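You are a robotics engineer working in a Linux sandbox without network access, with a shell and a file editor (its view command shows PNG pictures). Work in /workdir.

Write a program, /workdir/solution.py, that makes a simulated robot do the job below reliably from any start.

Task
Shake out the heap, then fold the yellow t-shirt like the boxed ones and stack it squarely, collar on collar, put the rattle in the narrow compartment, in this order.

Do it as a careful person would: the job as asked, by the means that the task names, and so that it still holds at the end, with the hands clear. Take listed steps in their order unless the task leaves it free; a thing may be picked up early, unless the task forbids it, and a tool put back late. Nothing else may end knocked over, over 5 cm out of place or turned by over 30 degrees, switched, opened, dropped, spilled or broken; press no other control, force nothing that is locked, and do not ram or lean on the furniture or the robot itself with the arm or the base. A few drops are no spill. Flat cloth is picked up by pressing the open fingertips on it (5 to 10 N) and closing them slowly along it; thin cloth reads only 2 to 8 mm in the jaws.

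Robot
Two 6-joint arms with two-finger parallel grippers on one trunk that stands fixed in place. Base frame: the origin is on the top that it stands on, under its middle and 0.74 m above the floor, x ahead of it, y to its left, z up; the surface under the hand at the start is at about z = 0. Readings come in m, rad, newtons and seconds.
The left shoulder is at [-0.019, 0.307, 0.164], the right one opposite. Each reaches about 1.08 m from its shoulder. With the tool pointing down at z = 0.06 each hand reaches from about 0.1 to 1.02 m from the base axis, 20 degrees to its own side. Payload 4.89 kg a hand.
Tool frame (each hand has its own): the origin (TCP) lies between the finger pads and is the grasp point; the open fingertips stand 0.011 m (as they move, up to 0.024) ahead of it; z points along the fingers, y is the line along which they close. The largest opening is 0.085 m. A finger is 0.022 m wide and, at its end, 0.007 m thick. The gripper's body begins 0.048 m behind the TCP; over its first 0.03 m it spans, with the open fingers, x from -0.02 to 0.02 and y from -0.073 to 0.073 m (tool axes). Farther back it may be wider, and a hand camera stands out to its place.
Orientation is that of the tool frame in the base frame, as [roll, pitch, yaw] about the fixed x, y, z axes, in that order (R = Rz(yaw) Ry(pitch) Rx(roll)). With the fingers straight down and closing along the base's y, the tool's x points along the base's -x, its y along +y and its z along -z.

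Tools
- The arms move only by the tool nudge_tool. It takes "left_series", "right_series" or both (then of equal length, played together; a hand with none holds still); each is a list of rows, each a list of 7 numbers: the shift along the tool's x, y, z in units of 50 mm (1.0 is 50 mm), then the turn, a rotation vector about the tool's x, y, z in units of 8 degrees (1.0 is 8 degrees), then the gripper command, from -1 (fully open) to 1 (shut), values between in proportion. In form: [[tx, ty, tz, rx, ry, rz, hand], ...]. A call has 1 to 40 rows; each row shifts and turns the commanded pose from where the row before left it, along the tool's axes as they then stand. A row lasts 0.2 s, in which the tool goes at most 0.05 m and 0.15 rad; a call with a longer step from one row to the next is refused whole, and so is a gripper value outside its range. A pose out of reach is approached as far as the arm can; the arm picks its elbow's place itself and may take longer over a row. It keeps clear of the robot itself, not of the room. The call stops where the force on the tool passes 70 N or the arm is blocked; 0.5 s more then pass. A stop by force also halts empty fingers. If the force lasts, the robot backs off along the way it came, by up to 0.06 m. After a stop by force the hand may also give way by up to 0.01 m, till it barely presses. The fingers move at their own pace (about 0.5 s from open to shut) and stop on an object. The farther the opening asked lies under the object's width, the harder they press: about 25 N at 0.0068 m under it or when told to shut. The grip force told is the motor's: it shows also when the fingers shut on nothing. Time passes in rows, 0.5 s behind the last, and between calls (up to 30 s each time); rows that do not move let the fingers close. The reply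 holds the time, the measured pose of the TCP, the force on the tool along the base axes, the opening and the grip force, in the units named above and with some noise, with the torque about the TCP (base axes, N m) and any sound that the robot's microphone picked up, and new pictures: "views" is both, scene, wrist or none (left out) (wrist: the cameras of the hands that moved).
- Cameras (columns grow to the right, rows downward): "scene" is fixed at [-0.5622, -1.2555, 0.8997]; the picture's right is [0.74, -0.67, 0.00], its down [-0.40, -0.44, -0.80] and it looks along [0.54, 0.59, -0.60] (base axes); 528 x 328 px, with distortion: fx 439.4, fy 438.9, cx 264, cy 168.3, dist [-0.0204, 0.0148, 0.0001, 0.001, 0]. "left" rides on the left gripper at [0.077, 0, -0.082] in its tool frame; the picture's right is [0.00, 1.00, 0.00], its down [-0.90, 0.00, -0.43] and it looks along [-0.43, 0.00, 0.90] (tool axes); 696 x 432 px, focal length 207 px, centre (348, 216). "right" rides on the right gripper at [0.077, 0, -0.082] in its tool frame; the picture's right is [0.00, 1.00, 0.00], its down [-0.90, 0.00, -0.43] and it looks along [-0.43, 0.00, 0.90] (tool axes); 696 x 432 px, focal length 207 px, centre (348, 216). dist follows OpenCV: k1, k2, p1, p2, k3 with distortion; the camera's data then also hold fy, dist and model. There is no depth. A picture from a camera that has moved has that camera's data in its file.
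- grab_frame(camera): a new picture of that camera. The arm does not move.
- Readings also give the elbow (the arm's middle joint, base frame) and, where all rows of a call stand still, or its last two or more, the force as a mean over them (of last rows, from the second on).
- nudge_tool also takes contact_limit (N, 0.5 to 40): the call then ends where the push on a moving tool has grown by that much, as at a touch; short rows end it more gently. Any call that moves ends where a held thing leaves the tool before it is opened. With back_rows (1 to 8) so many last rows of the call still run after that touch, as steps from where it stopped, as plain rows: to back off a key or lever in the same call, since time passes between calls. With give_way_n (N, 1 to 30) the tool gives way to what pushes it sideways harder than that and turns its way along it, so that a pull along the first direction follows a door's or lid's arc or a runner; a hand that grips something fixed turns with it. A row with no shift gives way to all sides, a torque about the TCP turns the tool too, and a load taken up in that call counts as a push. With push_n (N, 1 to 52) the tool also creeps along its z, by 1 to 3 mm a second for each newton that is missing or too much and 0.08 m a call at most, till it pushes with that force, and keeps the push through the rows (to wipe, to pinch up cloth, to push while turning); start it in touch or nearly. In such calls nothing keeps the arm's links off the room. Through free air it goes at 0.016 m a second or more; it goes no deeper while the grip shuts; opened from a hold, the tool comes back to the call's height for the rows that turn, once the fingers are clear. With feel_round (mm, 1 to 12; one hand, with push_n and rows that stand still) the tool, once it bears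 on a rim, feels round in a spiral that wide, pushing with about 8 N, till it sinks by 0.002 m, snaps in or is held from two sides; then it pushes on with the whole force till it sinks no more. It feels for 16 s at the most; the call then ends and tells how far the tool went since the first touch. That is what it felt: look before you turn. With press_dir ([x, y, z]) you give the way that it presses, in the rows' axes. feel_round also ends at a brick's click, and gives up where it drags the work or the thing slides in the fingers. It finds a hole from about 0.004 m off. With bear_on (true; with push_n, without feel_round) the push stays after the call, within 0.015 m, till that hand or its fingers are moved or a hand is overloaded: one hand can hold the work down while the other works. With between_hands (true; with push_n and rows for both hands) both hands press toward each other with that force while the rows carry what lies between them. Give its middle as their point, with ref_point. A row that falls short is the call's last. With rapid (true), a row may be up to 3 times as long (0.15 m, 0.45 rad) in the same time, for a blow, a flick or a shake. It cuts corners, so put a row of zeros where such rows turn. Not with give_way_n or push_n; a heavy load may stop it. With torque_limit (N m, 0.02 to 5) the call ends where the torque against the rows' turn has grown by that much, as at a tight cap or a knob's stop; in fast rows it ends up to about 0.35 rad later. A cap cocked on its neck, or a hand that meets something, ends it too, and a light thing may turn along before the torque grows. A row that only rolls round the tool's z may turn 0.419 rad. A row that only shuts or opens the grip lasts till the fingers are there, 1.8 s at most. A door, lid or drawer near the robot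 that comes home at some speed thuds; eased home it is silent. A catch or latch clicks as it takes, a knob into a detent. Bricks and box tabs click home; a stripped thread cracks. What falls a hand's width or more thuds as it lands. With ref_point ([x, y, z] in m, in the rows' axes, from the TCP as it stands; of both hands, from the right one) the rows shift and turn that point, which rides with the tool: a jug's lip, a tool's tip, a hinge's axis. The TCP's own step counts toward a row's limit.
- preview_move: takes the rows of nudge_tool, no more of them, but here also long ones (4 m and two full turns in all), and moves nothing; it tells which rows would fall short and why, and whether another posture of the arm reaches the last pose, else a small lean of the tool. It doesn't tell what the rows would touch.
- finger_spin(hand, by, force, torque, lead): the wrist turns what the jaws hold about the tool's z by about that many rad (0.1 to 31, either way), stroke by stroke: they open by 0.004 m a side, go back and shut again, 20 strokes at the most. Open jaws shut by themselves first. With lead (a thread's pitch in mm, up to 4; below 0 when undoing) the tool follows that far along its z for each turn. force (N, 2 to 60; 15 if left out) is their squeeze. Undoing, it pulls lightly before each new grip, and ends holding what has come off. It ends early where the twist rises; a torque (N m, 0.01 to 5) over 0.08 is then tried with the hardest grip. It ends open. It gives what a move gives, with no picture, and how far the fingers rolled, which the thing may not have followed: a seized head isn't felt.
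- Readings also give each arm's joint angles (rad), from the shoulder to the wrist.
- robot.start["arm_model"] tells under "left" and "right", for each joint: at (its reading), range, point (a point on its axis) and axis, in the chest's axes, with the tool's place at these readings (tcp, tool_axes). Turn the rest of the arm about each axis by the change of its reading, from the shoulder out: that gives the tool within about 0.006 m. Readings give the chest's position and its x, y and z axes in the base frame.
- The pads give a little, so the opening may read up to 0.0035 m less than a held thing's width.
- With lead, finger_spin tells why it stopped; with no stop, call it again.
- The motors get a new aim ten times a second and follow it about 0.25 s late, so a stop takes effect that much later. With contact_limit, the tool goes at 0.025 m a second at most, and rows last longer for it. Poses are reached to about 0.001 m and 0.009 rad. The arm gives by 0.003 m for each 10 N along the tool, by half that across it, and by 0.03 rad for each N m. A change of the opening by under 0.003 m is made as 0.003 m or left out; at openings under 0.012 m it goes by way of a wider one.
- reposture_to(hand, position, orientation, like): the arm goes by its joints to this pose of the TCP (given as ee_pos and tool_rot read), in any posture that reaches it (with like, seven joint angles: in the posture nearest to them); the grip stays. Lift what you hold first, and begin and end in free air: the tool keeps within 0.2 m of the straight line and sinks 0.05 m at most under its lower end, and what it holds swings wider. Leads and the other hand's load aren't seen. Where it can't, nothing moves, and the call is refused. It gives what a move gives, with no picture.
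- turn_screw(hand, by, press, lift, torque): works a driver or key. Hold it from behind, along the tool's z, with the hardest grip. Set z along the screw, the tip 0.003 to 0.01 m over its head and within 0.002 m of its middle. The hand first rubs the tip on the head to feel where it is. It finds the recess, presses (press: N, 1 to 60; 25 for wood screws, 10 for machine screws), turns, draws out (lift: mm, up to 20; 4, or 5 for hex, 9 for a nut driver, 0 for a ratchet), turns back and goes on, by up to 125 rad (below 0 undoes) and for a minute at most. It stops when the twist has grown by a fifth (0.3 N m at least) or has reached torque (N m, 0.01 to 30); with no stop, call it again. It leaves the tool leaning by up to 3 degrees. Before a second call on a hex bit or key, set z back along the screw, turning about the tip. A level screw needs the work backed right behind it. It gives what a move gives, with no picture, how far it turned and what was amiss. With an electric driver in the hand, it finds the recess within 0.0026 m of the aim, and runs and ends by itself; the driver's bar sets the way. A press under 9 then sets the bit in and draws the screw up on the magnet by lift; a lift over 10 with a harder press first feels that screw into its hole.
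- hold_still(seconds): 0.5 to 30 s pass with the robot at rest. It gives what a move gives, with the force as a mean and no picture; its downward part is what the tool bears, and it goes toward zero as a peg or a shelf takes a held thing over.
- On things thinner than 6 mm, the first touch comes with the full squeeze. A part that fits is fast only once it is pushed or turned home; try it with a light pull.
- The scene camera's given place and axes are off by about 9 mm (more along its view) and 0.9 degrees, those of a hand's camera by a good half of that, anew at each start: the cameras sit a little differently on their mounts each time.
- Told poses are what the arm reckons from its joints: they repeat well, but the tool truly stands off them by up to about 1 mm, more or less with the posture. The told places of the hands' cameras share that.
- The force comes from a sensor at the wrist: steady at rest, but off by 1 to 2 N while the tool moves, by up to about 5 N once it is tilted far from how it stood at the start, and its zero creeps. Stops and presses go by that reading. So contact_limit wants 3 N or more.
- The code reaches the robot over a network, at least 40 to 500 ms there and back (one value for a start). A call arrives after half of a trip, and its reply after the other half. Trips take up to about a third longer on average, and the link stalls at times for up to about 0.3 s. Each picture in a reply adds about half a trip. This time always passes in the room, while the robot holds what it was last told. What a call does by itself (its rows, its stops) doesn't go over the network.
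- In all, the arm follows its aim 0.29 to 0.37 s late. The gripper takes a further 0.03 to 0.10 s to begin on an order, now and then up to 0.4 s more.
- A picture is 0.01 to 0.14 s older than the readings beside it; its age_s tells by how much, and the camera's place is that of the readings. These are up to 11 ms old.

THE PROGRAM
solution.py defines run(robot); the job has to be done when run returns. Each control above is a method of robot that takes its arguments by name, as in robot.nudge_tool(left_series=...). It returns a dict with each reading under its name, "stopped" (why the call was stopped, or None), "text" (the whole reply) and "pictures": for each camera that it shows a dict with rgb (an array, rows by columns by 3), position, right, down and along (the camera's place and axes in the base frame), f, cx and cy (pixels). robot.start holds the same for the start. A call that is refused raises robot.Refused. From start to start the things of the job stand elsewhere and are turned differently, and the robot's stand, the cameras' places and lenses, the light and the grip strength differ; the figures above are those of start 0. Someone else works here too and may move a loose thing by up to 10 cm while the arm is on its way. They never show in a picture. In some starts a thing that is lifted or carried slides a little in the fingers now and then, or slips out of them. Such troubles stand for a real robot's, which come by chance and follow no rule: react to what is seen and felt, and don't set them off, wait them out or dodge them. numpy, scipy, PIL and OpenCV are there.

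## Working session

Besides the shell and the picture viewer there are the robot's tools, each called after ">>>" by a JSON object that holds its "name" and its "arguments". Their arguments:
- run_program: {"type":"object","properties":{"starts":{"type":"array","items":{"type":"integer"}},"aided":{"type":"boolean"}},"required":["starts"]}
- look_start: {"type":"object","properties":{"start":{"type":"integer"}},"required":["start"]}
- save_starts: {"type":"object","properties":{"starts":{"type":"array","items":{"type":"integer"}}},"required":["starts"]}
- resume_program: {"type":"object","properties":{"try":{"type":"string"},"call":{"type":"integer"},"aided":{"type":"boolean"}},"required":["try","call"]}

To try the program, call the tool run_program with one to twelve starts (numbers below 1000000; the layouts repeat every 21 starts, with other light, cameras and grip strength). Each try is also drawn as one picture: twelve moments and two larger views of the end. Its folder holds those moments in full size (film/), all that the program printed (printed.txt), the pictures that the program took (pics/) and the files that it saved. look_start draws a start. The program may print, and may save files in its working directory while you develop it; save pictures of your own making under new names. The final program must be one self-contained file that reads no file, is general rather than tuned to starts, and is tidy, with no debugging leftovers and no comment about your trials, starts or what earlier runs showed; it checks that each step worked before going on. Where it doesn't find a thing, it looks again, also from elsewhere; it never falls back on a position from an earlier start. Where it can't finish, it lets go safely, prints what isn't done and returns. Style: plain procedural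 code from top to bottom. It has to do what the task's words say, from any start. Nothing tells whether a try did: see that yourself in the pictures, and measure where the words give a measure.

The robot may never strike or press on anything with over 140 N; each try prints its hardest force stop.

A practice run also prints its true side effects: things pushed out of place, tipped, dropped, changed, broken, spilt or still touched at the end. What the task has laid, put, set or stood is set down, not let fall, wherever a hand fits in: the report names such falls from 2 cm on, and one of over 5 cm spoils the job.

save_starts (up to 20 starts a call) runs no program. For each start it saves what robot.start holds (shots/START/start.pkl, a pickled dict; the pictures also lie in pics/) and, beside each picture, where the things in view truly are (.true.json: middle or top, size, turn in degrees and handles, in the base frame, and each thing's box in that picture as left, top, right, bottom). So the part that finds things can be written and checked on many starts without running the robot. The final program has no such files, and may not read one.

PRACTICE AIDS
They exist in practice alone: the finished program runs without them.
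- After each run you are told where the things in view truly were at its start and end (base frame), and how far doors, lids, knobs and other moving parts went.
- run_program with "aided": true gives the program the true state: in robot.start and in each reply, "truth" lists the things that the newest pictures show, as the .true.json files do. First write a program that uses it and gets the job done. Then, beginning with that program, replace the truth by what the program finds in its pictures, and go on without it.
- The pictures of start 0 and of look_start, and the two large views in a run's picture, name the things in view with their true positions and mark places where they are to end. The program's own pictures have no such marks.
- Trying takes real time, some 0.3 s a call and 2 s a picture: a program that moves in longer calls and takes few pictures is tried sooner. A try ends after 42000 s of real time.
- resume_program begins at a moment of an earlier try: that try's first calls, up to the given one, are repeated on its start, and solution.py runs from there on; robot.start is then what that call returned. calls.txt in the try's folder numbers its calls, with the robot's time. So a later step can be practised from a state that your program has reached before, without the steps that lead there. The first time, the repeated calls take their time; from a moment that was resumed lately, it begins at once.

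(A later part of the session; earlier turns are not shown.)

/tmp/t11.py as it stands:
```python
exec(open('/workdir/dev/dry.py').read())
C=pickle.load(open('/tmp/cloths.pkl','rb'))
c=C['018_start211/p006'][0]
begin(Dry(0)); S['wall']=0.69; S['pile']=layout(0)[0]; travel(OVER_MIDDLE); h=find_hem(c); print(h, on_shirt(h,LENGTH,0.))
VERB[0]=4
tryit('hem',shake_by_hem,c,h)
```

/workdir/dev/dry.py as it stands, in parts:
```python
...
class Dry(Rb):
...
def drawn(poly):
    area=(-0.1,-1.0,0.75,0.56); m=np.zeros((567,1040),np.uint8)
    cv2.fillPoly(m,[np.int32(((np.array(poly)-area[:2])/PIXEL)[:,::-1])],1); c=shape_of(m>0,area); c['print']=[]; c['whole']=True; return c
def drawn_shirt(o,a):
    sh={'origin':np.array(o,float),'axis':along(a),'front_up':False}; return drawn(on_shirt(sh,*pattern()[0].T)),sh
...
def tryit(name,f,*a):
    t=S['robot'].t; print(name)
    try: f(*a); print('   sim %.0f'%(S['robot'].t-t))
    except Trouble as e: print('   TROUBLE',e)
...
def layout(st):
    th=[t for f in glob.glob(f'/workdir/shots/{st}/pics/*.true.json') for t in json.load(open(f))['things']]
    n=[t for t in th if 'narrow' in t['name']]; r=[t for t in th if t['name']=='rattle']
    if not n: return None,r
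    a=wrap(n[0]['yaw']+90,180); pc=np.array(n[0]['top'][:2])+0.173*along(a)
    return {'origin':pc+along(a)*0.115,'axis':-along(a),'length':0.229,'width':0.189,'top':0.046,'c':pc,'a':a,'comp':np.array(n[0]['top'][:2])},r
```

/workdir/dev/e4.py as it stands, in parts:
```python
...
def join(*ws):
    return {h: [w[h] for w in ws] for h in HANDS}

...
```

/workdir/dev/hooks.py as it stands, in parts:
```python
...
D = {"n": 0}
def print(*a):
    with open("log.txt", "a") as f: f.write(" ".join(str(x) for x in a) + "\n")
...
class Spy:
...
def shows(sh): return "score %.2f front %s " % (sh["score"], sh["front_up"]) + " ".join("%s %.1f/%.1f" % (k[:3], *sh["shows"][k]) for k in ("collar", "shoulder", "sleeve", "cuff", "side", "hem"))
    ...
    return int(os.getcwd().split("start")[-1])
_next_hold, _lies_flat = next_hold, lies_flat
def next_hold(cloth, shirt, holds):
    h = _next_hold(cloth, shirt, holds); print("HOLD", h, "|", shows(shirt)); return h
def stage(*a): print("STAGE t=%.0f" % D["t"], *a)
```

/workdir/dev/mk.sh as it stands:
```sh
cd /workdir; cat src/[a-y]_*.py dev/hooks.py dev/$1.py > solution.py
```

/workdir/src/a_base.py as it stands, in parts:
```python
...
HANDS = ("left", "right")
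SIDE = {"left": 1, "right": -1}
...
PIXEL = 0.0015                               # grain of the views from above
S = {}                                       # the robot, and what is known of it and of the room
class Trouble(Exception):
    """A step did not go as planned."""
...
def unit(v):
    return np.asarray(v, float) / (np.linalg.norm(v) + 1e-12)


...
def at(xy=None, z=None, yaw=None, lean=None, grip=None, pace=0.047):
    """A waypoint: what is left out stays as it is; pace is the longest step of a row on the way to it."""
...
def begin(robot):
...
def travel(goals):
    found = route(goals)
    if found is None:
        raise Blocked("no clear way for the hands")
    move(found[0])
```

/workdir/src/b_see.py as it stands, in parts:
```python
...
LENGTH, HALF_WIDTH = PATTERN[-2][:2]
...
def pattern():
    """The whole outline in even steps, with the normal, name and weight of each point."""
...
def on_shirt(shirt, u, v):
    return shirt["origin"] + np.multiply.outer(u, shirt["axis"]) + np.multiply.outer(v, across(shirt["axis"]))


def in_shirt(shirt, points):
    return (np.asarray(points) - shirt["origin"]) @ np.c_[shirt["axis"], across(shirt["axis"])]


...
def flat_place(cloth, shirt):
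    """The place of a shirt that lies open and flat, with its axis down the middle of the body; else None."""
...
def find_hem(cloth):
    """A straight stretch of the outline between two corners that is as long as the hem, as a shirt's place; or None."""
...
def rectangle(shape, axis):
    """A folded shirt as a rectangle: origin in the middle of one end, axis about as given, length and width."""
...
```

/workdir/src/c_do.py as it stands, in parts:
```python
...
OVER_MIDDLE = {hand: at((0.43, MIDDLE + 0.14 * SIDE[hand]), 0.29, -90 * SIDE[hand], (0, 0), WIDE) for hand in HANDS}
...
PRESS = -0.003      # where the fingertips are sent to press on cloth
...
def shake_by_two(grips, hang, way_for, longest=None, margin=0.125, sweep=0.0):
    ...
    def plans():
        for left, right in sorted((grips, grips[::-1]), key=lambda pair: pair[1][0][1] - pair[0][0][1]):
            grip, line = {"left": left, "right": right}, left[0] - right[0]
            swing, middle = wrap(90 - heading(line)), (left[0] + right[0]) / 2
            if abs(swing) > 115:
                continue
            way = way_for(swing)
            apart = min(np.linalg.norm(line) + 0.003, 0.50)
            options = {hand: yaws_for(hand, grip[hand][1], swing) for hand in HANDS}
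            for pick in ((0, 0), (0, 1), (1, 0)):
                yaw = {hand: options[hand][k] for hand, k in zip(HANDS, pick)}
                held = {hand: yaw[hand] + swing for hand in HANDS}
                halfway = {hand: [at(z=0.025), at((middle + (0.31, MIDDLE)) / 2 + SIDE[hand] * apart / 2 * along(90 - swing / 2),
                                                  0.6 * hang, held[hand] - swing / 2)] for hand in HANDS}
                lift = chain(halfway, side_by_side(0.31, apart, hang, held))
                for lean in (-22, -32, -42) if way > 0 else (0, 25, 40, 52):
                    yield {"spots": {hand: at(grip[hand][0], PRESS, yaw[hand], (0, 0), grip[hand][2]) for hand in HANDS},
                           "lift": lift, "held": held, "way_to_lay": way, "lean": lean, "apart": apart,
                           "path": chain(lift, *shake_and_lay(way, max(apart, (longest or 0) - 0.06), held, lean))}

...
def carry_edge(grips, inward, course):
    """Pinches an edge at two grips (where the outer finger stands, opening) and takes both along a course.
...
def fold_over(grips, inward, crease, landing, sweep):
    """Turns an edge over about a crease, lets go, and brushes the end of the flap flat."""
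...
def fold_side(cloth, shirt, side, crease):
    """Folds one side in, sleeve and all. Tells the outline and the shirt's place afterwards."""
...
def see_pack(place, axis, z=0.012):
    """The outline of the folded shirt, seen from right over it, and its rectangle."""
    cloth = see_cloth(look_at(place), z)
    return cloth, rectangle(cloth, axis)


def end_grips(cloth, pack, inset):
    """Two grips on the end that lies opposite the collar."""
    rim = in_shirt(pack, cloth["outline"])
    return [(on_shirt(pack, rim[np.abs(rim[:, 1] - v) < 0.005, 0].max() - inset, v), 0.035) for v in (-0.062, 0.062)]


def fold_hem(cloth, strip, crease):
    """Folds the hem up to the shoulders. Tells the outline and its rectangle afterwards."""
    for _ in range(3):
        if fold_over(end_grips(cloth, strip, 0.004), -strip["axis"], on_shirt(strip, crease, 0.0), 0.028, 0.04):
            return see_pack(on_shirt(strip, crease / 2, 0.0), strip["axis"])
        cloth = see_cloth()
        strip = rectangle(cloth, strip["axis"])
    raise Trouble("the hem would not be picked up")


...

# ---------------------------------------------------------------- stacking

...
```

```bash
cd /workdir; python - <<'E'
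s=open('src/c_do.py').read()
s=s.replace('''            for pick in ((0, 0), (0, 1), (1, 0)):
                yaw = {hand: options[hand][k] for hand, k in zip(HANDS, pick)}
                held =''','''            for pick, splay in (((0, 0), 0), ((0, 0), 9), ((0, 1), 0), ((1, 0), 0)):
                yaw = {hand: options[hand][k] for hand, k in zip(HANDS, pick)}
                spots = {hand: at(grip[hand][0], PRESS, yaw[hand], SIDE[hand] * splay * unit(line), grip[hand][2]) for hand in HANDS}
                held =''')
s=s.replace('''                    yield {"spots": {hand: at(grip[hand][0], PRESS, yaw[hand], (0, 0), grip[hand][2]) for hand in HANDS},
                           "lift": lift, "held": held, "way_to_lay": way, "lean": lean, "apart": apart,''','''                    yield {"spots": spots, "lift": lift, "held": held, "way_to_lay": way, "lean": lean, "apart": apart,''')
open('src/c_do.py','w').write(s)
E
python /tmp/t11.py
cat > /tmp/t12.py <<'E'
exec(open('/workdir/dev/dry.py').read())
# full folding chain on drawn shirts, both orientations, both walls
def strip_of(sh,w=0.187,L=0.42):
    return drawn(on_shirt(sh,np.array([0.01,0.01,L,L]),np.array([-w/2,w/2,w/2,-w/2])))
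def half_of(sh,side,crease):
    p=pattern()[0].copy(); p[:,1]=side*np.minimum(side*p[:,1],crease); return drawn(on_shirt(sh,*p.T))
Q=[]
def see_cloth(pictures=None,z=0.005):
    if pictures is None: travel(OVER_MIDDLE)
    return Q.pop(0)
def look_from(poses): travel(poses); return [1]
import itertools
for wall in (0.742,0.69):
  far=min(wall,0.73)-0.125
  for name,o,a in (('collar far',(far+0.06,-0.04),180),('collar far turned',(far+0.06,-0.02),186),('collar near',(0.245-0.06,-0.04),0),('collar near turned',(0.245-0.06,-0.06),6),('hem laid',(min(wall,0.73)-0.10+0.02-0.43,-0.04),0)):
    print('=====',wall,name)
    begin(Dry(0)); S['wall']=wall; pile=S['pile']=layout(0)[0]; travel(OVER_MIDDLE)
    c,sh=drawn_shirt(o,a); cr=0.09
    Q[:]=[half_of(sh,1,cr)]; tryit('side +',fold_side,c,sh,1,cr)
    c=half_of(sh,1,cr); Q[:]=[strip_of(sh)]; tryit('side -',fold_side,c,sh,-1,cr)
    c=strip_of(sh); st=rectangle(c,sh['axis']); Q[:]=[strip_of(sh,L=0.235)]; tryit('hem',fold_hem,c,st,0.225)
    c=strip_of(sh,L=0.235); pk=rectangle(c,sh['axis']); Q[:]=[c]; tryit('turn',turn_over,c,pk)
    mid=(S['pose']['right'][:2]); 
    e=on_shirt(pk,pk['length']+0.005-0.035,0.); stand=e+pk['axis']*pk['length']; end=stand-pk['axis']*(pk['length']-0.02+abs(stand[0]-np.clip(stand[0],0.24,wall-0.11)))
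    s2={'origin':end+pk['axis']*(0.235-0.015),'axis':-pk['axis']}; print('   pack after', s2)
    for st_no in (0,1,6,7,12):
        pl=layout(st_no)[0]
        if pl is None or (wall<0.7)!=(st_no in (1,6,7)): continue
        travel({}); tryit('tow %d'%st_no,tow,rectangle(strip_of(s2,L=0.24),s2['axis']),pl)
E
python /tmp/t12.py 2>&1 | cut -c1-220
```

```text
{'origin': array([ 0.631, -0.026]), 'axis': array([-0.999,  0.035]), 'width': np.float64(0.3137709627699182)} [ 0.201 -0.011]
hem
      -0.007 room left ball 6 [-0.063  0.507  0.562  0.08 ] at [  0.218   0.127   0.13  -92.      0.      0.      0.035]
      -0.007 room left ball 6 [-0.063  0.507  0.562  0.08 ] at [  0.218   0.127   0.13  -92.      0.      0.      0.035]
      -0.007 room left ball 6 [-0.063  0.507  0.562  0.08 ] at [  0.218   0.127   0.13  -92.      0.      0.      0.035]
      -0.007 room left ball 6 [-0.063  0.507  0.562  0.08 ] at [  0.218   0.127   0.13  -92.      0.      0.      0.035]
   room 0.012 cpu 1.0 {'left': array([  0.218,   0.127,  -0.003, -92.   ,  -0.033,   9.   ]), 'right': array([ 0.219, -0.151, -0.003, 88.   ,  0.033, -9.   ])} -22 1 
   sim 16
===== 0.742 collar far
side +
   room 0.035 cpu 0.0 {'left': array([ 0.256, -0.178, -0.003,  0.   ,  0.   , -0.   ]), 'right': array([ 0.542, -0.261, -0.003,  0.   , -0.   ,  0.   ])}   
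   sim 15
side -
   room 0.035 cpu 0.0 {'left': array([ 0.542,  0.179, -0.003,  0.   , -0.   ,  0.   ]), 'right': array([ 0.271,  0.097, -0.003,  0.   ,  0.   , -0.   ])}   
   sim 15
hem
   room 0.035 cpu 0.4 {'left': array([  0.266,   0.021,  -0.003, -90.   ,  -0.   ,  -8.36 ]), 'right': array([ 0.266, -0.103, -0.003, 90.   ,  0.   ,  8.36 ])}   
   sim 14
turn
   room 0.013 cpu 0.0 {'left': array([  0.441,   0.021,  -0.003, -90.   ,  -0.   ,  -8.36 ]), 'right': array([ 0.441, -0.103, -0.003, 90.   ,  0.   ,  8.36 ])}   
   sim 16
   pack after {'origin': array([ 0.226, -0.041]), 'axis': array([ 1., -0.])}
tow 0
   room 0.035 cpu 0.0 {'right': array([  0.448,  -0.041,   0.014,  90.   , -35.   ,  -0.   ])}   
   sim 23
tow 12
   room 0.035 cpu 0.0 {'right': array([  0.448,  -0.041,   0.014,  90.   , -35.   ,  -0.   ])}   
   sim 25
===== 0.742 collar far turned
side +
   room 0.035 cpu 0.0 {'left': array([ 0.287, -0.199, -0.003,  6.   ,  0.   ,  0.   ]), 'right': array([ 0.567, -0.252, -0.003,  6.   , -0.   , -0.   ])}   
   sim 18
side -
   room 0.035 cpu 0.0 {'left': array([ 0.52 ,  0.185, -0.003,  6.   , -0.   , -0.   ]), 'right': array([ 0.248,  0.074, -0.003,  6.   ,  0.   ,  0.   ])}   
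   sim 16
hem
   room 0.028 cpu 0.4 {'left': array([  0.261,  -0.   ,  -0.003, -84.102,   0.859,  -8.316]), 'right': array([ 0.274, -0.124, -0.003, 95.898, -0.859,  8.316])}   
   sim 14
turn
   room 0.027 cpu 0.0 {'left': array([  0.435,   0.017,  -0.003, -83.862,   0.894,  -8.312]), 'right': array([ 0.448, -0.106, -0.003, 96.138, -0.894,  8.312])}   
   sim 17
   pack after {'origin': array([ 0.227, -0.068]), 'axis': array([0.994, 0.107])}
tow 0
   room 0.035 cpu 0.0 {'right': array([  0.447,  -0.045,   0.014,  96.012, -34.808,  -3.666])}   
   sim 24
tow 12
   room 0.035 cpu 0.0 {'right': array([  0.447,  -0.045,   0.014,  96.012, -34.808,  -3.666])}   
   sim 25
===== 0.742 collar near
side +
   room 0.035 cpu 0.0 {'left': array([ 0.306,  0.179, -0.003,  0.   ,  0.   ,  0.   ]), 'right': array([ 0.591,  0.097, -0.003,  0.   , -0.   , -0.   ])}   
   sim 18
side -
   room 0.035 cpu 0.0 {'left': array([ 0.579, -0.178, -0.003,  0.   , -0.   , -0.   ]), 'right': array([ 0.304, -0.261, -0.003,  0.   ,  0.   ,  0.   ])}   
   sim 18
hem
   room 0.035 cpu 0.0 {'left': array([  0.583,   0.021,  -0.003, -90.   ,   0.   ,  -8.36 ]), 'right': array([ 0.583, -0.103, -0.003, 90.   , -0.   ,  8.36 ])}   
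   sim 14
turn
   room 0.035 cpu 0.0 {'left': array([  0.407,   0.021,  -0.003, -90.   ,  -0.   ,  -8.36 ]), 'right': array([ 0.407, -0.103, -0.003, 90.   ,  0.   ,  8.36 ])}   
   sim 16
   pack after {'origin': array([ 0.63 , -0.041]), 'axis': array([-1.,  0.])}
tow 0
   room 0.035 cpu 0.4 {'right': array([  0.407,  -0.041,   0.014, -90.   ,  35.   ,   0.   ])}   
   sim 23
tow 12
   room 0.035 cpu 0.4 {'right': array([  0.407,  -0.041,   0.014, -90.   ,  35.   ,   0.   ])}   
   sim 25
===== 0.742 collar near turned
side +
   room 0.018 cpu 0.0 {'left': array([ 0.28 ,  0.17 , -0.003,  6.   ,  0.   ,  0.   ]), 'right': array([ 0.563,  0.118, -0.003,  6.   , -0.   , -0.   ])}   
   sim 18
side -
   room 0.035 cpu 0.0 {'left': array([ 0.603, -0.156, -0.003,  6.   , -0.   , -0.   ]), 'right': array([ 0.326, -0.267, -0.003,  6.   ,  0.   ,  0.   ])}   
   sim 16
hem
   room 0.035 cpu 0.0 {'left': array([  0.574,   0.042,  -0.003, -84.102,   0.859,  -8.316]), 'right': array([ 0.587, -0.081, -0.003, 95.898, -0.859,  8.316])}   
   sim 14
turn
   room 0.035 cpu 0.0 {'left': array([  0.4  ,   0.025,  -0.003, -83.862,   0.894,  -8.312]), 'right': array([ 0.413, -0.098, -0.003, 96.138, -0.894,  8.312])}   
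   sim 17
   pack after {'origin': array([ 0.628, -0.013]), 'axis': array([-0.994, -0.107])}
tow 0
   room 0.035 cpu 0.4 {'right': array([  0.406,  -0.038,   0.014, -83.664,  34.786,   3.862])}   
   sim 24
tow 12
   room 0.035 cpu 0.4 {'right': array([  0.406,  -0.038,   0.014, -83.664,  34.786,   3.862])}   
   sim 25
===== 0.742 hem laid
side +
   room 0.035 cpu 0.0 {'left': array([ 0.338,  0.179, -0.003,  0.   ,  0.   ,  0.   ]), 'right': array([ 0.629,  0.097, -0.003,  0.   , -0.   , -0.   ])}   
   sim 18
side -
   room 0.035 cpu 0.0 {'left': array([ 0.615, -0.178, -0.003,  0.   , -0.   , -0.   ]), 'right': array([ 0.338, -0.261, -0.003,  0.   ,  0.   ,  0.   ])}   
   sim 18
hem
   room 0.035 cpu 0.0 {'left': array([  0.619,   0.021,  -0.003, -90.   ,  -0.   ,  -8.36 ]), 'right': array([ 0.619, -0.103, -0.003, 90.   ,  0.   ,  8.36 ])}   
   sim 14
turn
   room 0.035 cpu 0.0 {'left': array([  0.443,   0.021,  -0.003, -90.   ,  -0.   ,  -8.36 ]), 'right': array([ 0.443, -0.103, -0.003, 90.   ,  0.   ,  8.36 ])}   
   sim 16
   pack after {'origin': array([ 0.646, -0.041]), 'axis': array([-1.,  0.])}
tow 0
   room 0.035 cpu 0.4 {'right': array([  0.423,  -0.041,   0.014, -90.   ,  35.   ,  -0.   ])}   
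   sim 23
tow 12
   room 0.035 cpu 0.4 {'right': array([  0.423,  -0.041,   0.014, -90.   ,  35.   ,  -0.   ])}   
   sim 25
===== 0.69 collar far
side +
   room 0.010 cpu 0.1 {'left': array([ 0.218, -0.178, -0.003,  0.   ,  0.   , -0.   ]), 'right': array([ 0.503, -0.261, -0.003,  0.   , -0.   ,  0.   ])}   
   sim 18
side -
   room 0.035 cpu 0.0 {'left': array([ 0.502,  0.179, -0.003,  0.   , -0.   ,  0.   ]), 'right': array([ 0.23 ,  0.097, -0.003,  0.   ,  0.   , -0.   ])}   
   sim 15
hem
   room 0.026 cpu 0.4 {'left': array([  0.225,   0.021,  -0.003, -90.   ,   0.   ,  -8.36 ]), 'right': array([ 0.225, -0.103, -0.003, 90.   , -0.   ,  8.36 ])}   
   sim 14
turn
   room 0.013 cpu 0.0 {'left': array([  0.401,   0.021,  -0.003, -90.   ,  -0.   ,  -8.36 ]), 'right': array([ 0.401, -0.103, -0.003, 90.   ,  0.   ,  8.36 ])}   
   sim 16
   pack after {'origin': array([ 0.226, -0.041]), 'axis': array([ 1., -0.])}
tow 1
   room 0.020 cpu 0.2 {'right': array([  0.448,  -0.041,   0.014,  90.   , -35.   ,  -0.   ])}   
   sim 25
tow 6
   room 0.027 cpu 0.0 {'right': array([  0.448,  -0.041,   0.014,  90.   , -35.   ,  -0.   ])}   
   sim 23
tow 7
   room 0.010 cpu 0.4 {'right': array([  0.448,  -0.041,   0.014,  90.   , -35.   ,  -0.   ])}   
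   sim 22
===== 0.69 collar far turned
side +
   room 0.013 cpu 0.0 {'left': array([ 0.247, -0.199, -0.003,  6.   ,  0.   ,  0.   ]), 'right': array([ 0.527, -0.252, -0.003,  6.   , -0.   , -0.   ])}   
   sim 18
side -
   room 0.034 cpu 0.0 {'left': array([ 0.48 ,  0.185, -0.003,  6.   , -0.   , -0.   ]), 'right': array([ 0.209,  0.074, -0.003,  6.   ,  0.   ,  0.   ])}   
   sim 16
hem
   room 0.014 cpu 0.4 {'left': array([  0.221,  -0.   ,  -0.003, -84.12 ,   0.856,  -8.316]), 'right': array([ 0.234, -0.124, -0.003, 95.88 , -0.856,  8.316])}   
   sim 14
turn
   room 0.017 cpu 0.0 {'left': array([  0.396,   0.017,  -0.003, -83.862,   0.894,  -8.312]), 'right': array([ 0.409, -0.106, -0.003, 96.138, -0.894,  8.312])}   
   sim 17
   pack after {'origin': array([ 0.227, -0.064]), 'axis': array([0.994, 0.107])}
tow 1
   room 0.020 cpu 0.3 {'right': array([  0.447,  -0.04 ,   0.014,  96.381, -34.783,  -3.89 ])}   
   sim 25
tow 6
   room 0.029 cpu 0.0 {'right': array([  0.447,  -0.04 ,   0.014,  96.381, -34.783,  -3.89 ])}   
   sim 24
tow 7
   room 0.010 cpu 0.4 {'right': array([  0.447,  -0.04 ,   0.014,  96.381, -34.783,  -3.89 ])}   
   sim 22
===== 0.69 collar near
side +
   room 0.035 cpu 0.0 {'left': array([ 0.306,  0.179, -0.003,  0.   ,  0.   ,  0.   ]), 'right': array([ 0.591,  0.097, -0.003,  0.   , -0.   , -0.   ])}   
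   sim 18
side -
   room 0.035 cpu 0.0 {'left': array([ 0.579, -0.178, -0.003,  0.   , -0.   , -0.   ]), 'right': array([ 0.304, -0.261, -0.003,  0.   ,  0.   ,  0.   ])}   
   sim 18
hem
   room 0.035 cpu 0.0 {'left': array([  0.583,   0.021,  -0.003, -90.   ,   0.   ,  -8.36 ]), 'right': array([ 0.583, -0.103, -0.003, 90.   , -0.   ,  8.36 ])}   
   sim 14
turn
   room 0.035 cpu 0.0 {'left': array([  0.407,   0.021,  -0.003, -90.   ,  -0.   ,  -8.36 ]), 'right': array([ 0.407, -0.103, -0.003, 90.   ,  0.   ,  8.36 ])}   
   sim 16
   pack after {'origin': array([ 0.594, -0.041]), 'axis': array([-1.,  0.])}
tow 1
   room 0.020 cpu 0.6 {'right': array([  0.371,  -0.041,   0.014, -90.   ,  35.   ,   0.   ])}   
   sim 24
tow 6
   room 0.035 cpu 0.4 {'right': array([  0.371,  -0.041,   0.014, -90.   ,  35.   ,   0.   ])}   
   sim 25
tow 7
   room 0.010 cpu 0.8 {'right': array([  0.371,  -0.041,   0.014, -90.   ,  35.   ,   0.   ])}   
   sim 22
===== 0.69 collar near turned
side +
   room 0.018 cpu 0.0 {'left': array([ 0.28 ,  0.17 , -0.003,  6.   ,  0.   ,  0.   ]), 'right': array([ 0.563,  0.118, -0.003,  6.   , -0.   , -0.   ])}   
   sim 18
side -
   room 0.027 cpu 0.0 {'left': array([ 0.603, -0.156, -0.003,  6.   , -0.   , -0.   ]), 'right': array([ 0.326, -0.267, -0.003,  6.   ,  0.   ,  0.   ])}   
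   sim 16
hem
   room 0.030 cpu 0.0 {'left': array([  0.574,   0.042,  -0.003, -84.102,   0.859,  -8.316]), 'right': array([ 0.587, -0.081, -0.003, 95.898, -0.859,  8.316])}   
   sim 14
turn
   room 0.035 cpu 0.0 {'left': array([  0.4  ,   0.025,  -0.003, -83.862,   0.894,  -8.312]), 'right': array([ 0.413, -0.098, -0.003, 96.138, -0.894,  8.312])}   
   sim 17
   pack after {'origin': array([ 0.593, -0.017]), 'axis': array([-0.994, -0.107])}
tow 1
   room 0.020 cpu 0.7 {'right': array([  0.371,  -0.041,   0.014, -84.   ,  34.808,   3.659])}   
   sim 25
tow 6
   room 0.035 cpu 0.4 {'right': array([  0.371,  -0.041,   0.014, -84.   ,  34.808,   3.659])}   
   sim 24
tow 7
   room 0.010 cpu 0.7 {'right': array([  0.371,  -0.041,   0.014, -84.   ,  34.808,   3.659])}   
   sim 24
===== 0.69 hem laid
side +
   room 0.035 cpu 0.0 {'left': array([ 0.299,  0.179, -0.003, -0.   ,  0.   ,  0.   ]), 'right': array([ 0.586,  0.097, -0.003, -0.   , -0.   , -0.   ])}   
   sim 18
side -
   room 0.035 cpu 0.0 {'left': array([ 0.574, -0.178, -0.003, -0.   , -0.   , -0.   ]), 'right': array([ 0.301, -0.261, -0.003,  0.   ,  0.   ,  0.   ])}   
   sim 18
hem
   room 0.035 cpu 0.0 {'left': array([  0.578,   0.021,  -0.003, -90.   ,   0.   ,  -8.36 ]), 'right': array([ 0.578, -0.103, -0.003, 90.   , -0.   ,  8.36 ])}   
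   sim 14
turn
   room 0.035 cpu 0.0 {'left': array([  0.403,   0.021,  -0.003, -90.   ,   0.   ,  -8.36 ]), 'right': array([ 0.403, -0.103, -0.003, 90.   , -0.   ,  8.36 ])}   
   sim 16
   pack after {'origin': array([ 0.594, -0.041]), 'axis': array([-1., -0.])}
tow 1
   room 0.020 cpu 0.6 {'right': array([  0.371,  -0.041,   0.014, -90.   ,  35.   ,   0.   ])}   
   sim 24
tow 6
   room 0.035 cpu 0.4 {'right': array([  0.371,  -0.041,   0.014, -90.   ,  35.   ,   0.   ])}   
   sim 25
tow 7
   room 0.010 cpu 0.8 {'right': array([  0.371,  -0.041,   0.014, -90.   ,  35.   ,   0.   ])}   
   sim 24
```

```bash
cd /workdir; python - <<'E'
s=open('dev/hooks.py').read()
i=s.index('_next_hold, _lies_flat')
s=s[:i]+'''def stage(*a): print("STAGE t=%.0f" % D["t"], *a)
def watched(name, tell=lambda out, *a: ""):
    f = globals()[name]
    def g(*a, **k):
        stage(">", name)
        try: out = f(*a, **k)
        except Trouble as t:
            stage("<", name, type(t).__name__, t); raise
        stage("<", name, tell(out, *a)); return out
    globals()[name] = g
def brief(r): return " ".join("%s=%s" % (k, np.round(r[k], 3)) for k in ("origin", "axis", "length", "width") if k in r)
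for n in ("shake_by_one_end", "shake_by_far_ends", "shake_by_shoulders", "shake_by_hem", "tow", "put_rattle_away", "set_down"): watched(n)
for n in ("shake_out", "fold_side", "fold_hem", "turn_over"): watched(n, lambda out, *a: brief(out[1]))
watched("see_stack", lambda out, *a: out[1])
_read_shirt, _is_neat, _faces_up = read_shirt, is_neat, faces_up
def read_shirt(cloth):
    sh = _read_shirt(cloth); print("READ p%03d size %.3f" % (D["n"], cloth["size"]), shows(sh), "flat", flat_place(cloth, sh) is not None, "hem", find_hem(cloth) is not None); return sh
def is_neat(cloth, pack, length, width):
    ok = _is_neat(cloth, pack, length, width); u, v = in_shirt(pack, cloth["outline"]).T
    print("NEAT p%03d" % D["n"], ok, brief(pack), "want %.3f %.3f" % (length, width), "out %.3f %.3f" % (np.abs(v).max() - pack["width"] / 2, u.max() - pack["length"])); return ok
def faces_up(cloth, pack):
    ok = _faces_up(cloth, pack); print("FACE", ok, "%.4f" % (len(cloth["print"]) * PIXEL ** 2), in_shirt(pack, np.median(cloth["print"], axis=0)) if len(cloth["print"]) else ""); return ok
_run = run
def run(robot):
    try: _run(Spy(robot))
    except Exception: print(traceback.format_exc())
'''
open('dev/hooks.py','w').write(s)
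open('dev/e11.py','w').write('''_put = put_shirt_away
_shake_out = shake_out
def shake_out(cloth):
    if S["shakes left"] == 26: S["shakes left"] = 12
    return _shake_out(cloth)
''')
E
grep -n "def start_no" dev/hooks.py; sh dev/mk.sh e11; python -c "import solution"
```

```text
48:def start_no():
56:def start_no():
```

```bash
cd /workdir; python - <<'E'
s=open('src/c_do.py').read()
old=s[s.index('def fold_hem('):s.index('# ---------------------------------------------------------------- stacking')]
new='''def fold_hem(cloth, strip, pile):
    """Folds the hem up to the shoulders. Tells the outline and its rectangle afterwards."""
    crease = pile["length"] - 0.004
    for _ in range(3):
        if not is_neat(cloth, strip, LENGTH - 0.012, pile["width"] - 0.006):
            raise Trouble("the sides are not folded neatly")
        if fold_over(end_grips(cloth, strip, 0.004), -strip["axis"], on_shirt(strip, crease, 0.0), 0.028, 0.04):
            return see_pack(on_shirt(strip, crease / 2, 0.0), strip["axis"])
        cloth = see_cloth()
        strip = rectangle(cloth, strip["axis"])
    raise Trouble("the hem would not be picked up")


def turn_over(cloth, pack, pile):
    """Lifts the folded shirt by its fold till it hangs, and lays it on its other side. Tells outline and rectangle afterwards."""
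    back, hang = pack["axis"], pack["length"] - 0.02

    def course(held):
        stand = held + back * (0.02 + hang)
        end = stand - back * (hang + abs(stand[0] - np.clip(stand[0], 0.24, S["wall"] - 0.11)))
        return [(held + back * 0.01, 0.035, 0, 0), (end + back * hang, hang + 0.035, 0, 0), (None, None, 0, 0),
                (end + back * (hang - 0.02), hang, 0, 0), (end + back * 0.04, 0.045, 1, 0), (end, 0.016, 1, 0),
                (end, 0.02, 1, 0.016), (end - back * 0.004, 0.024, 1, 0.03), (end - back * 0.03, 0.04, 1, 0.03), (None, 0.13, 0, 0.03)]

    for _ in range(3):
        if not is_neat(cloth, pack, pile["length"] - 0.008, pile["width"]):
            raise Trouble("the hem is not folded neatly")
        if carry_edge(end_grips(cloth, pack, -0.005), -back, course):
            return see_pack((S["pose"]["left"][:2] + S["pose"]["right"][:2]) / 2 + 0.13 * back, -back)
        cloth, pack = see_pack(cloth["inside"].mean(0), back)
    raise Trouble("the folded shirt would not be picked up")


def fold_like(pile, cloth, shirt):
    """Folds the shirt, which lies on its front, to the size of the boxed ones and turns its front up. Tells its rectangle."""
    for side in (1, -1):
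        cloth, shirt = fold_side(cloth, shirt, side, pile["width"] / 2 - 0.004)
    cloth, pack = fold_hem(cloth, rectangle(cloth, shirt["axis"]), pile)
    cloth, pack = turn_over(cloth, pack, pile)
    if not is_neat(cloth, pack, pile["length"], pile["width"]) or not faces_up(cloth, pack):
        raise Trouble("the folded shirt did not turn over neatly")
    return pack


'''
s=s.replace(old,new)
open('src/c_do.py','w').write(s)
E
sed -i "s/tryit('hem',fold_hem,c,st,0.225)/tryit('hem',fold_hem,c,st,pile)/; s/tryit('turn',turn_over,c,pk)/tryit('turn',turn_over,c,pk,pile)/" /tmp/t12.py; python /tmp/t12.py 2>&1 | grep -c TROUBLE; sh dev/mk.sh e11; python -c "import solution"; cp /tmp/t12.py dev/drychain.py
```

```text
0
```

>>> {"name": "run_program", "arguments": {"starts": [212,213,214,215,216,217,218,219,220,223,230,232], "aided": true}}

```text
start 212: the program ran to its end; ended at 516 s after 159 calls; force stops 0; side effects: none; picture: runs/020_start212/film.png
truly, at the start (base frame, m): yellow t-shirt middle [0.553, -0.654, 0.028], its own corners (two of the hem, then the upper outer ends) [[0.49, -0.635, 0.002], [0.519, -0.723, 0.002], [0.549, -0.75, 0.001], [0.51, -0.571, 0.001]], the middle of its top edge [0.653, -0.674, 0.002], 20% lying open; rattle middle [0.047, 0.137, 0.016], turned -155.0 degrees; narrow compartment top [0.067, -0.681, 0.004], turned -91.0 degrees; light switch rocker middle [0.734, -0.8, 0.403], turned to 7.0 degrees (shut -7.0, open 7.0); folded red t-shirt middle [0.24, -0.688, 0.035], turned -91.0 degrees; folded green t-shirt middle [0.247, -0.688, 0.014], turned -92.0 degrees
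truly, at the end (base frame, m): yellow t-shirt middle [0.23, -0.684, 0.059], its own corners (two of the hem, then the upper outer ends) [[0.31, -0.609, 0.053], [0.32, -0.767, 0.05], [0.265, -0.73, 0.059], [0.265, -0.624, 0.06]], the middle of its top edge [0.344, -0.693, 0.047], 29% lying open; rattle middle [0.067, -0.676, 0.02], turned 90.0 degrees; narrow compartment top [0.067, -0.681, 0.004], turned -91.0 degrees; folded red t-shirt middle [0.24, -0.688, 0.035], turned -91.0 degrees; folded green t-shirt middle [0.247, -0.688, 0.014], turned -92.0 degrees; keepsake box middle [0.205, -0.685, 0.015], turned -91.0 degrees
truly, parts that move: light switch rocker turns from -7 (shut) to 7 (open) degrees: 7 at the start, 7 to 7 on the way, 7 at the end

start 213: the program ran to its end; ended at 311 s after 115 calls; force stops 0; side effects: none; picture: runs/020_start213/film.png
truly, at the start (base frame, m): yellow t-shirt middle [0.578, -0.751, 0.028], its own corners (two of the hem, then the upper outer ends) [[0.513, -0.756, 0.002], [0.57, -0.828, 0.002], [0.608, -0.842, 0.001], [0.508, -0.689, 0.001]], the middle of its top edge [0.679, -0.735, 0.002], 21% lying open; rattle middle [0.102, 0.063, 0.016], turned -127.0 degrees; narrow compartment top [0.071, -0.673, 0.004], turned -109.0 degrees; folded red t-shirt middle [0.233, -0.732, 0.035], turned -109.0 degrees; folded green t-shirt middle [0.239, -0.732, 0.014], turned -110.0 degrees; keepsake box middle [0.2, -0.718, 0.015], turned -109.0 degrees; light switch rocker middle [0.734, -0.9, 0.403], turned to 7.0 degrees (shut -7.0, open 7.0)
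truly, at the end (base frame, m): yellow t-shirt middle [0.366, -0.002, 0.009], its own corners (two of the hem, then the upper outer ends) [[0.296, -0.284, 0.005], [0.472, -0.072, 0.002], [0.3, 0.206, 0.001], [0.525, -0.035, 0.003]], the middle of its top edge [0.35, 0.154, 0.002], 43% lying open; rattle middle [0.102, 0.063, 0.016], turned -127.0 degrees; narrow compartment top [0.071, -0.673, 0.004], turned -109.0 degrees; folded red t-shirt middle [0.233, -0.732, 0.035], turned -109.0 degrees; folded green t-shirt middle [0.239, -0.732, 0.014], turned -110.0 degrees; keepsake box middle [0.2, -0.718, 0.015], turned -109.0 degrees
truly, parts that move: light switch rocker turns from -7 (shut) to 7 (open) degrees: 7 at the start, 7 to 7 on the way, 7 at the end

start 214: the program ran to its end; ended at 279 s after 103 calls; force stops 0; side effects: none; picture: runs/020_start214/film.png
truly, at the start (base frame, m): yellow t-shirt middle [0.559, -0.668, 0.028], its own corners (two of the hem, then the upper outer ends) [[0.5, -0.64, 0.002], [0.513, -0.731, 0.002], [0.54, -0.763, 0.001], [0.529, -0.58, 0.001]], the middle of its top edge [0.654, -0.704, 0.002], 20% lying open; rattle middle [0.108, -0.035, 0.016], turned -104.0 degrees; narrow compartment top [0.046, -0.728, 0.004], turned -101.0 degrees; folded red t-shirt middle [0.215, -0.764, 0.035], turned -101.0 degrees; folded green t-shirt middle [0.222, -0.77, 0.014], turned -102.0 degrees
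truly, at the end (base frame, m): yellow t-shirt middle [0.474, -0.115, 0.008], its own corners (two of the hem, then the upper outer ends) [[0.626, 0.099, 0.002], [0.635, -0.176, 0.002], [0.354, -0.232, 0.001], [0.61, -0.211, 0.008]], the middle of its top edge [0.35, -0.221, 0.023], 51% lying open; rattle middle [0.108, -0.035, 0.016], turned -104.0 degrees; narrow compartment top [0.046, -0.728, 0.004], turned -101.0 degrees; folded red t-shirt middle [0.215, -0.764, 0.035], turned -101.0 degrees; folded green t-shirt middle [0.222, -0.77, 0.014], turned -102.0 degrees

start 215: the program ran to its end; ended at 377 s after 139 calls; force stops 0; side effects: none; picture: runs/020_start215/film.png
truly, at the start (base frame, m): yellow t-shirt middle [0.52, -0.647, 0.028], its own corners (two of the hem, then the upper outer ends) [[0.456, -0.632, 0.002], [0.489, -0.718, 0.002], [0.521, -0.744, 0.001], [0.472, -0.567, 0.001]], the middle of its top edge [0.621, -0.663, 0.002], 21% lying open; rattle middle [0.059, 0.137, 0.016], turned -73.0 degrees; narrow compartment top [0.078, -0.684, 0.004], turned -86.0 degrees; light switch rocker middle [0.734, -0.8, 0.403], turned to 7.0 degrees (shut -7.0, open 7.0); folded red t-shirt middle [0.25, -0.673, 0.035], turned -85.0 degrees; folded green t-shirt middle [0.259, -0.668, 0.014], turned -86.0 degrees; keepsake box middle [0.214, -0.674, 0.015], turned -86.0 degrees
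truly, at the end (base frame, m): yellow t-shirt middle [0.367, -0.059, 0.015], its own corners (two of the hem, then the upper outer ends) [[0.267, 0.155, 0.008], [0.355, 0.126, 0.005], [0.434, -0.1, 0.005], [0.339, -0.085, 0.001]], the middle of its top edge [0.412, -0.243, 0.002], 42% lying open; rattle middle [0.059, 0.137, 0.016], turned -73.0 degrees; narrow compartment top [0.078, -0.684, 0.004], turned -86.0 degrees; folded red t-shirt middle [0.25, -0.673, 0.035], turned -85.0 degrees; folded green t-shirt middle [0.259, -0.668, 0.014], turned -86.0 degrees; keepsake box middle [0.214, -0.674, 0.015], turned -86.0 degrees
truly, parts that move: light switch rocker turns from -7 (shut) to 7 (open) degrees: 7 at the start, 7 to 7 on the way, 7 at the end

start 216: the program ran to its end; ended at 265 s after 103 calls; force stops 0; side effects: none; picture: runs/020_start216/film.png
truly, at the start (base frame, m): yellow t-shirt middle [0.483, -0.837, 0.028], its own corners (two of the hem, then the upper outer ends) [[0.417, -0.841, 0.002], [0.473, -0.914, 0.002], [0.51, -0.93, 0.001], [0.414, -0.774, 0.001]], the middle of its top edge [0.584, -0.824, 0.002], 20% lying open; rattle middle [0.006, -0.093, 0.016], turned 16.0 degrees; narrow compartment top [0.037, -0.811, 0.004], turned -83.0 degrees; folded red t-shirt middle [0.208, -0.792, 0.035], turned -82.0 degrees; folded green t-shirt middle [0.217, -0.785, 0.014], turned -84.0 degrees; keepsake box middle [0.173, -0.794, 0.015], turned -83.0 degrees
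truly, at the end (base frame, m): yellow t-shirt middle [0.402, -0.037, 0.007], its own corners (two of the hem, then the upper outer ends) [[0.588, -0.191, 0.002], [0.336, -0.222, 0.002], [0.164, -0.042, 0.006], [0.587, 0.108, 0.003]], the middle of its top edge [0.331, 0.127, 0.002], 76% lying open; rattle middle [0.006, -0.093, 0.016], turned 16.0 degrees; narrow compartment top [0.037, -0.811, 0.004], turned -83.0 degrees
truly, parts that move: light switch rocker turns from -7 (shut) to 7 (open) degrees: 7 at the start, 7 to 7 on the way, 7 at the end

start 217: the program ran to its end; ended at 274 s after 107 calls; force stops 0; side effects: none; picture: runs/020_start217/film.png
truly, at the start (base frame, m): yellow t-shirt middle [0.504, -0.647, 0.028], its own corners (two of the hem, then the upper outer ends) [[0.439, -0.64, 0.002], [0.481, -0.721, 0.002], [0.515, -0.743, 0.001], [0.447, -0.573, 0.001]], the middle of its top edge [0.606, -0.651, 0.002], 20% lying open; rattle middle [0.013, 0.085, 0.016], turned 178.0 degrees; narrow compartment top [-0.011, -0.714, 0.004], turned -77.0 degrees; light switch rocker middle [0.684, -0.85, 0.403], turned to 7.0 degrees (shut -7.0, open 7.0); folded red t-shirt middle [0.158, -0.677, 0.035], turned -76.0 degrees; folded green t-shirt middle [0.166, -0.668, 0.014], turned -78.0 degrees
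truly, at the end (base frame, m): yellow t-shirt middle [0.35, -0.102, 0.021], its own corners (two of the hem, then the upper outer ends) [[0.444, -0.023, 0.005], [0.445, -0.213, 0.004], [0.356, -0.013, 0.009], [0.293, -0.073, 0.016]], the middle of its top edge [0.329, -0.052, 0.002], 31% lying open; rattle middle [0.013, 0.085, 0.016], turned 178.0 degrees; narrow compartment top [-0.011, -0.714, 0.004], turned -77.0 degrees; folded red t-shirt middle [0.158, -0.677, 0.035], turned -76.0 degrees; folded green t-shirt middle [0.166, -0.668, 0.014], turned -78.0 degrees; keepsake box middle [0.123, -0.683, 0.015], turned -77.0 degrees
truly, parts that move: light switch rocker turns from -7 (shut) to 7 (open) degrees: 7 at the start, 7 to 7 on the way, 7 at the end

start 218: the program ran to its end; ended at 302 s after 104 calls; force stops 1, the hardest at 86 N; side effects: none; picture: runs/020_start218/film.png
truly, at the start (base frame, m): yellow t-shirt middle [0.572, -0.634, 0.028], its own corners (two of the hem, then the upper outer ends) [[0.514, -0.602, 0.002], [0.522, -0.693, 0.002], [0.546, -0.727, 0.001], [0.547, -0.543, 0.001]], the middle of its top edge [0.664, -0.676, 0.002], 21% lying open; rattle middle [0.073, 0.144, 0.016], turned -3.0 degrees; narrow compartment top [0.03, -0.685, 0.004], turned -91.0 degrees; light switch rocker middle [0.734, -0.8, 0.403], turned to 7.0 degrees (shut -7.0, open 7.0); folded red t-shirt middle [0.203, -0.69, 0.035], turned -90.0 degrees; folded green t-shirt middle [0.21, -0.69, 0.014], turned -92.0 degrees
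truly, at the end (base frame, m): yellow t-shirt middle [0.426, -0.031, 0.005], its own corners (two of the hem, then the upper outer ends) [[0.631, -0.198, 0.003], [0.622, 0.108, 0.002], [0.347, 0.115, 0.001], [0.329, -0.204, 0.001]], the middle of its top edge [0.231, -0.027, 0.002], 89% lying open; rattle middle [0.073, 0.144, 0.016], turned -3.0 degrees; narrow compartment top [0.03, -0.685, 0.004], turned -91.0 degrees; folded red t-shirt middle [0.203, -0.69, 0.035], turned -90.0 degrees; folded green t-shirt middle [0.21, -0.69, 0.014], turned -92.0 degrees; keepsake box middle [0.167, -0.688, 0.015], turned -91.0 degrees
truly, parts that move: light switch rocker turns from -7 (shut) to 7 (open) degrees: 7 at the start, 7 to 7 on the way, 7 at the end

start 219: the program ran to its end; ended at 268 s after 106 calls; force stops 0; side effects: none; picture: runs/020_start219/film.png
truly, at the start (base frame, m): yellow t-shirt middle [0.548, -0.707, 0.028], its own corners (two of the hem, then the upper outer ends) [[0.483, -0.701, 0.002], [0.526, -0.782, 0.002], [0.561, -0.803, 0.001], [0.49, -0.634, 0.001]], the middle of its top edge [0.65, -0.71, 0.002], 21% lying open; rattle middle [0.065, 0.129, 0.016], turned -1.0 degrees; narrow compartment top [0.028, -0.685, 0.004], turned -91.0 degrees; folded red t-shirt middle [0.2, -0.69, 0.035], turned -90.0 degrees; folded green t-shirt middle [0.208, -0.689, 0.014], turned -91.0 degrees; keepsake box middle [0.165, -0.687, 0.015], turned -91.0 degrees
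truly, at the end (base frame, m): yellow t-shirt middle [0.462, -0.049, 0.007], its own corners (two of the hem, then the upper outer ends) [[0.278, -0.198, 0.006], [0.287, 0.087, 0.001], [0.54, 0.159, 0.003], [0.537, -0.264, 0.012]], the middle of its top edge [0.547, -0.046, 0.006], 81% lying open; rattle middle [0.065, 0.129, 0.016], turned -1.0 degrees; narrow compartment top [0.028, -0.685, 0.004], turned -91.0 degrees; folded red t-shirt middle [0.2, -0.69, 0.035], turned -90.0 degrees; folded green t-shirt middle [0.208, -0.689, 0.014], turned -91.0 degrees; keepsake box middle [0.165, -0.687, 0.015], turned -91.0 degrees
truly, parts that move: light switch rocker turns from -7 (shut) to 7 (open) degrees: 7 at the start, 7 to 7 on the way, 7 at the end

start 220: the program ran to its end; ended at 305 s after 120 calls; force stops 0; side effects: none; picture: runs/020_start220/film.png
truly, at the start (base frame, m): yellow t-shirt middle [0.56, -0.681, 0.028], its own corners (two of the hem, then the upper outer ends) [[0.5, -0.655, 0.002], [0.516, -0.745, 0.002], [0.542, -0.776, 0.001], [0.528, -0.593, 0.001]], the middle of its top edge [0.656, -0.716, 0.002], 20% lying open; rattle middle [0.1, 0.11, 0.016], turned -103.0 degrees; narrow compartment top [0.078, -0.667, 0.004], turned -90.0 degrees; folded red t-shirt middle [0.251, -0.669, 0.035], turned -89.0 degrees; light switch rocker middle [0.734, -0.85, 0.403], turned to 7.0 degrees (shut -7.0, open 7.0); folded green t-shirt middle [0.258, -0.667, 0.014], turned -91.0 degrees; keepsake box middle [0.215, -0.667, 0.015], turned -90.0 degrees
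truly, at the end (base frame, m): yellow t-shirt middle [0.457, -0.055, 0.007], its own corners (two of the hem, then the upper outer ends) [[0.23, -0.112, 0.022], [0.241, -0.022, 0.015], [0.543, -0.078, 0.035], [0.551, -0.032, 0.017]], the middle of its top edge [0.652, -0.058, 0.002], 51% lying open; rattle middle [0.1, 0.11, 0.016], turned -103.0 degrees; narrow compartment top [0.078, -0.667, 0.004], turned -90.0 degrees; folded red t-shirt middle [0.251, -0.669, 0.035], turned -89.0 degrees; folded green t-shirt middle [0.258, -0.667, 0.014], turned -91.0 degrees; keepsake box middle [0.215, -0.667, 0.015], turned -90.0 degrees
truly, parts that move: light switch rocker turns from -7 (shut) to 7 (open) degrees: 7 at the start, 7 to 7 on the way, 7 at the end

start 223: the program ran to its end; ended at 315 s after 106 calls; force stops 0; side effects: none; picture: runs/020_start223/film.png
truly, at the start (base frame, m): yellow t-shirt middle [0.494, -0.716, 0.028], its own corners (two of the hem, then the upper outer ends) [[0.428, -0.719, 0.002], [0.483, -0.793, 0.002], [0.521, -0.809, 0.001], [0.426, -0.652, 0.001]], the middle of its top edge [0.595, -0.704, 0.002], 21% lying open; rattle middle [0.107, 0.057, 0.016], turned -63.0 degrees; narrow compartment top [0.056, -0.766, 0.004], turned -80.0 degrees; folded red t-shirt middle [0.226, -0.737, 0.035], turned -79.0 degrees; folded green t-shirt middle [0.235, -0.729, 0.014], turned -81.0 degrees; light switch rocker middle [0.734, -0.9, 0.403], turned to 7.0 degrees (shut -7.0, open 7.0)
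truly, at the end (base frame, m): yellow t-shirt middle [0.428, -0.037, 0.005], its own corners (two of the hem, then the upper outer ends) [[0.616, -0.197, 0.011], [0.602, 0.109, 0.013], [0.317, 0.191, 0.007], [0.365, -0.222, 0.001]], the middle of its top edge [0.233, -0.044, 0.002], 88% lying open; rattle middle [0.107, 0.057, 0.016], turned -63.0 degrees; narrow compartment top [0.056, -0.766, 0.004], turned -80.0 degrees; folded red t-shirt middle [0.226, -0.737, 0.035], turned -79.0 degrees; folded green t-shirt middle [0.235, -0.729, 0.014], turned -81.0 degrees; keepsake box middle [0.191, -0.742, 0.015], turned -80.0 degrees
truly, parts that move: light switch rocker turns from -7 (shut) to 7 (open) degrees: 7 at the start, 7 to 7 on the way, 7 at the end

start 230: the program ran to its end; ended at 299 s after 115 calls; force stops 0; side effects: none; picture: runs/020_start230/film.png
truly, at the start (base frame, m): yellow t-shirt middle [0.468, -0.613, 0.028], its own corners (two of the hem, then the upper outer ends) [[0.415, -0.574, 0.002], [0.413, -0.666, 0.002], [0.432, -0.702, 0.001], [0.455, -0.52, 0.001]], the middle of its top edge [0.555, -0.666, 0.002], 21% lying open; rattle middle [0.059, 0.119, 0.016], turned 170.0 degrees; narrow compartment top [0.051, -0.707, 0.004], turned -95.0 degrees; light switch rocker middle [0.684, -0.85, 0.403], turned to 7.0 degrees (shut -7.0, open 7.0); folded red t-shirt middle [0.223, -0.726, 0.035], turned -95.0 degrees; folded green t-shirt middle [0.23, -0.73, 0.014], turned -96.0 degrees; keepsake box middle [0.188, -0.721, 0.015], turned -95.0 degrees
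truly, at the end (base frame, m): yellow t-shirt middle [0.211, -0.722, 0.059], its own corners (two of the hem, then the upper outer ends) [[0.322, -0.651, 0.054], [0.289, -0.806, 0.06], [0.223, -0.757, 0.05], [0.247, -0.667, 0.054]], the middle of its top edge [0.321, -0.747, 0.047], 28% lying open; rattle middle [0.054, -0.693, 0.02], turned 85.0 degrees; narrow compartment top [0.051, -0.707, 0.004], turned -95.0 degrees; folded red t-shirt middle [0.223, -0.726, 0.035], turned -95.0 degrees; folded green t-shirt middle [0.23, -0.73, 0.014], turned -96.0 degrees; keepsake box middle [0.188, -0.721, 0.015], turned -95.0 degrees
truly, parts that move: light switch rocker turns from -7 (shut) to 7 (open) degrees: 7 at the start, 7 to 7 on the way, 7 at the end

start 232: the program ran to its end; ended at 288 s after 108 calls; force stops 0; side effects: none; picture: runs/020_start232/film.png
truly, at the start (base frame, m): yellow t-shirt middle [0.552, -0.71, 0.028], its own corners (two of the hem, then the upper outer ends) [[0.496, -0.676, 0.002], [0.5, -0.767, 0.002], [0.522, -0.802, 0.001], [0.532, -0.619, 0.001]], the middle of its top edge [0.642, -0.757, 0.002], 20% lying open; rattle middle [0.03, 0.112, 0.016], turned -144.0 degrees; narrow compartment top [0.007, -0.677, 0.004], turned -100.0 degrees; folded red t-shirt middle [0.177, -0.708, 0.035], turned -99.0 degrees; folded green t-shirt middle [0.184, -0.714, 0.014], turned -100.0 degrees
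truly, at the end (base frame, m): yellow t-shirt middle [0.402, -0.036, 0.006], its own corners (two of the hem, then the upper outer ends) [[0.484, -0.069, 0.012], [0.297, -0.288, 0.014], [0.563, -0.157, 0.001], [0.295, 0.184, 0.004]], the middle of its top edge [0.511, 0.086, 0.002], 61% lying open; rattle middle [0.03, 0.112, 0.016], turned -144.0 degrees; narrow compartment top [0.007, -0.677, 0.004], turned -100.0 degrees; folded red t-shirt middle [0.177, -0.708, 0.035], turned -99.0 degrees; folded green t-shirt middle [0.184, -0.714, 0.014], turned -100.0 degrees; keepsake box middle [0.142, -0.7, 0.015], turned -100.0 degrees
```

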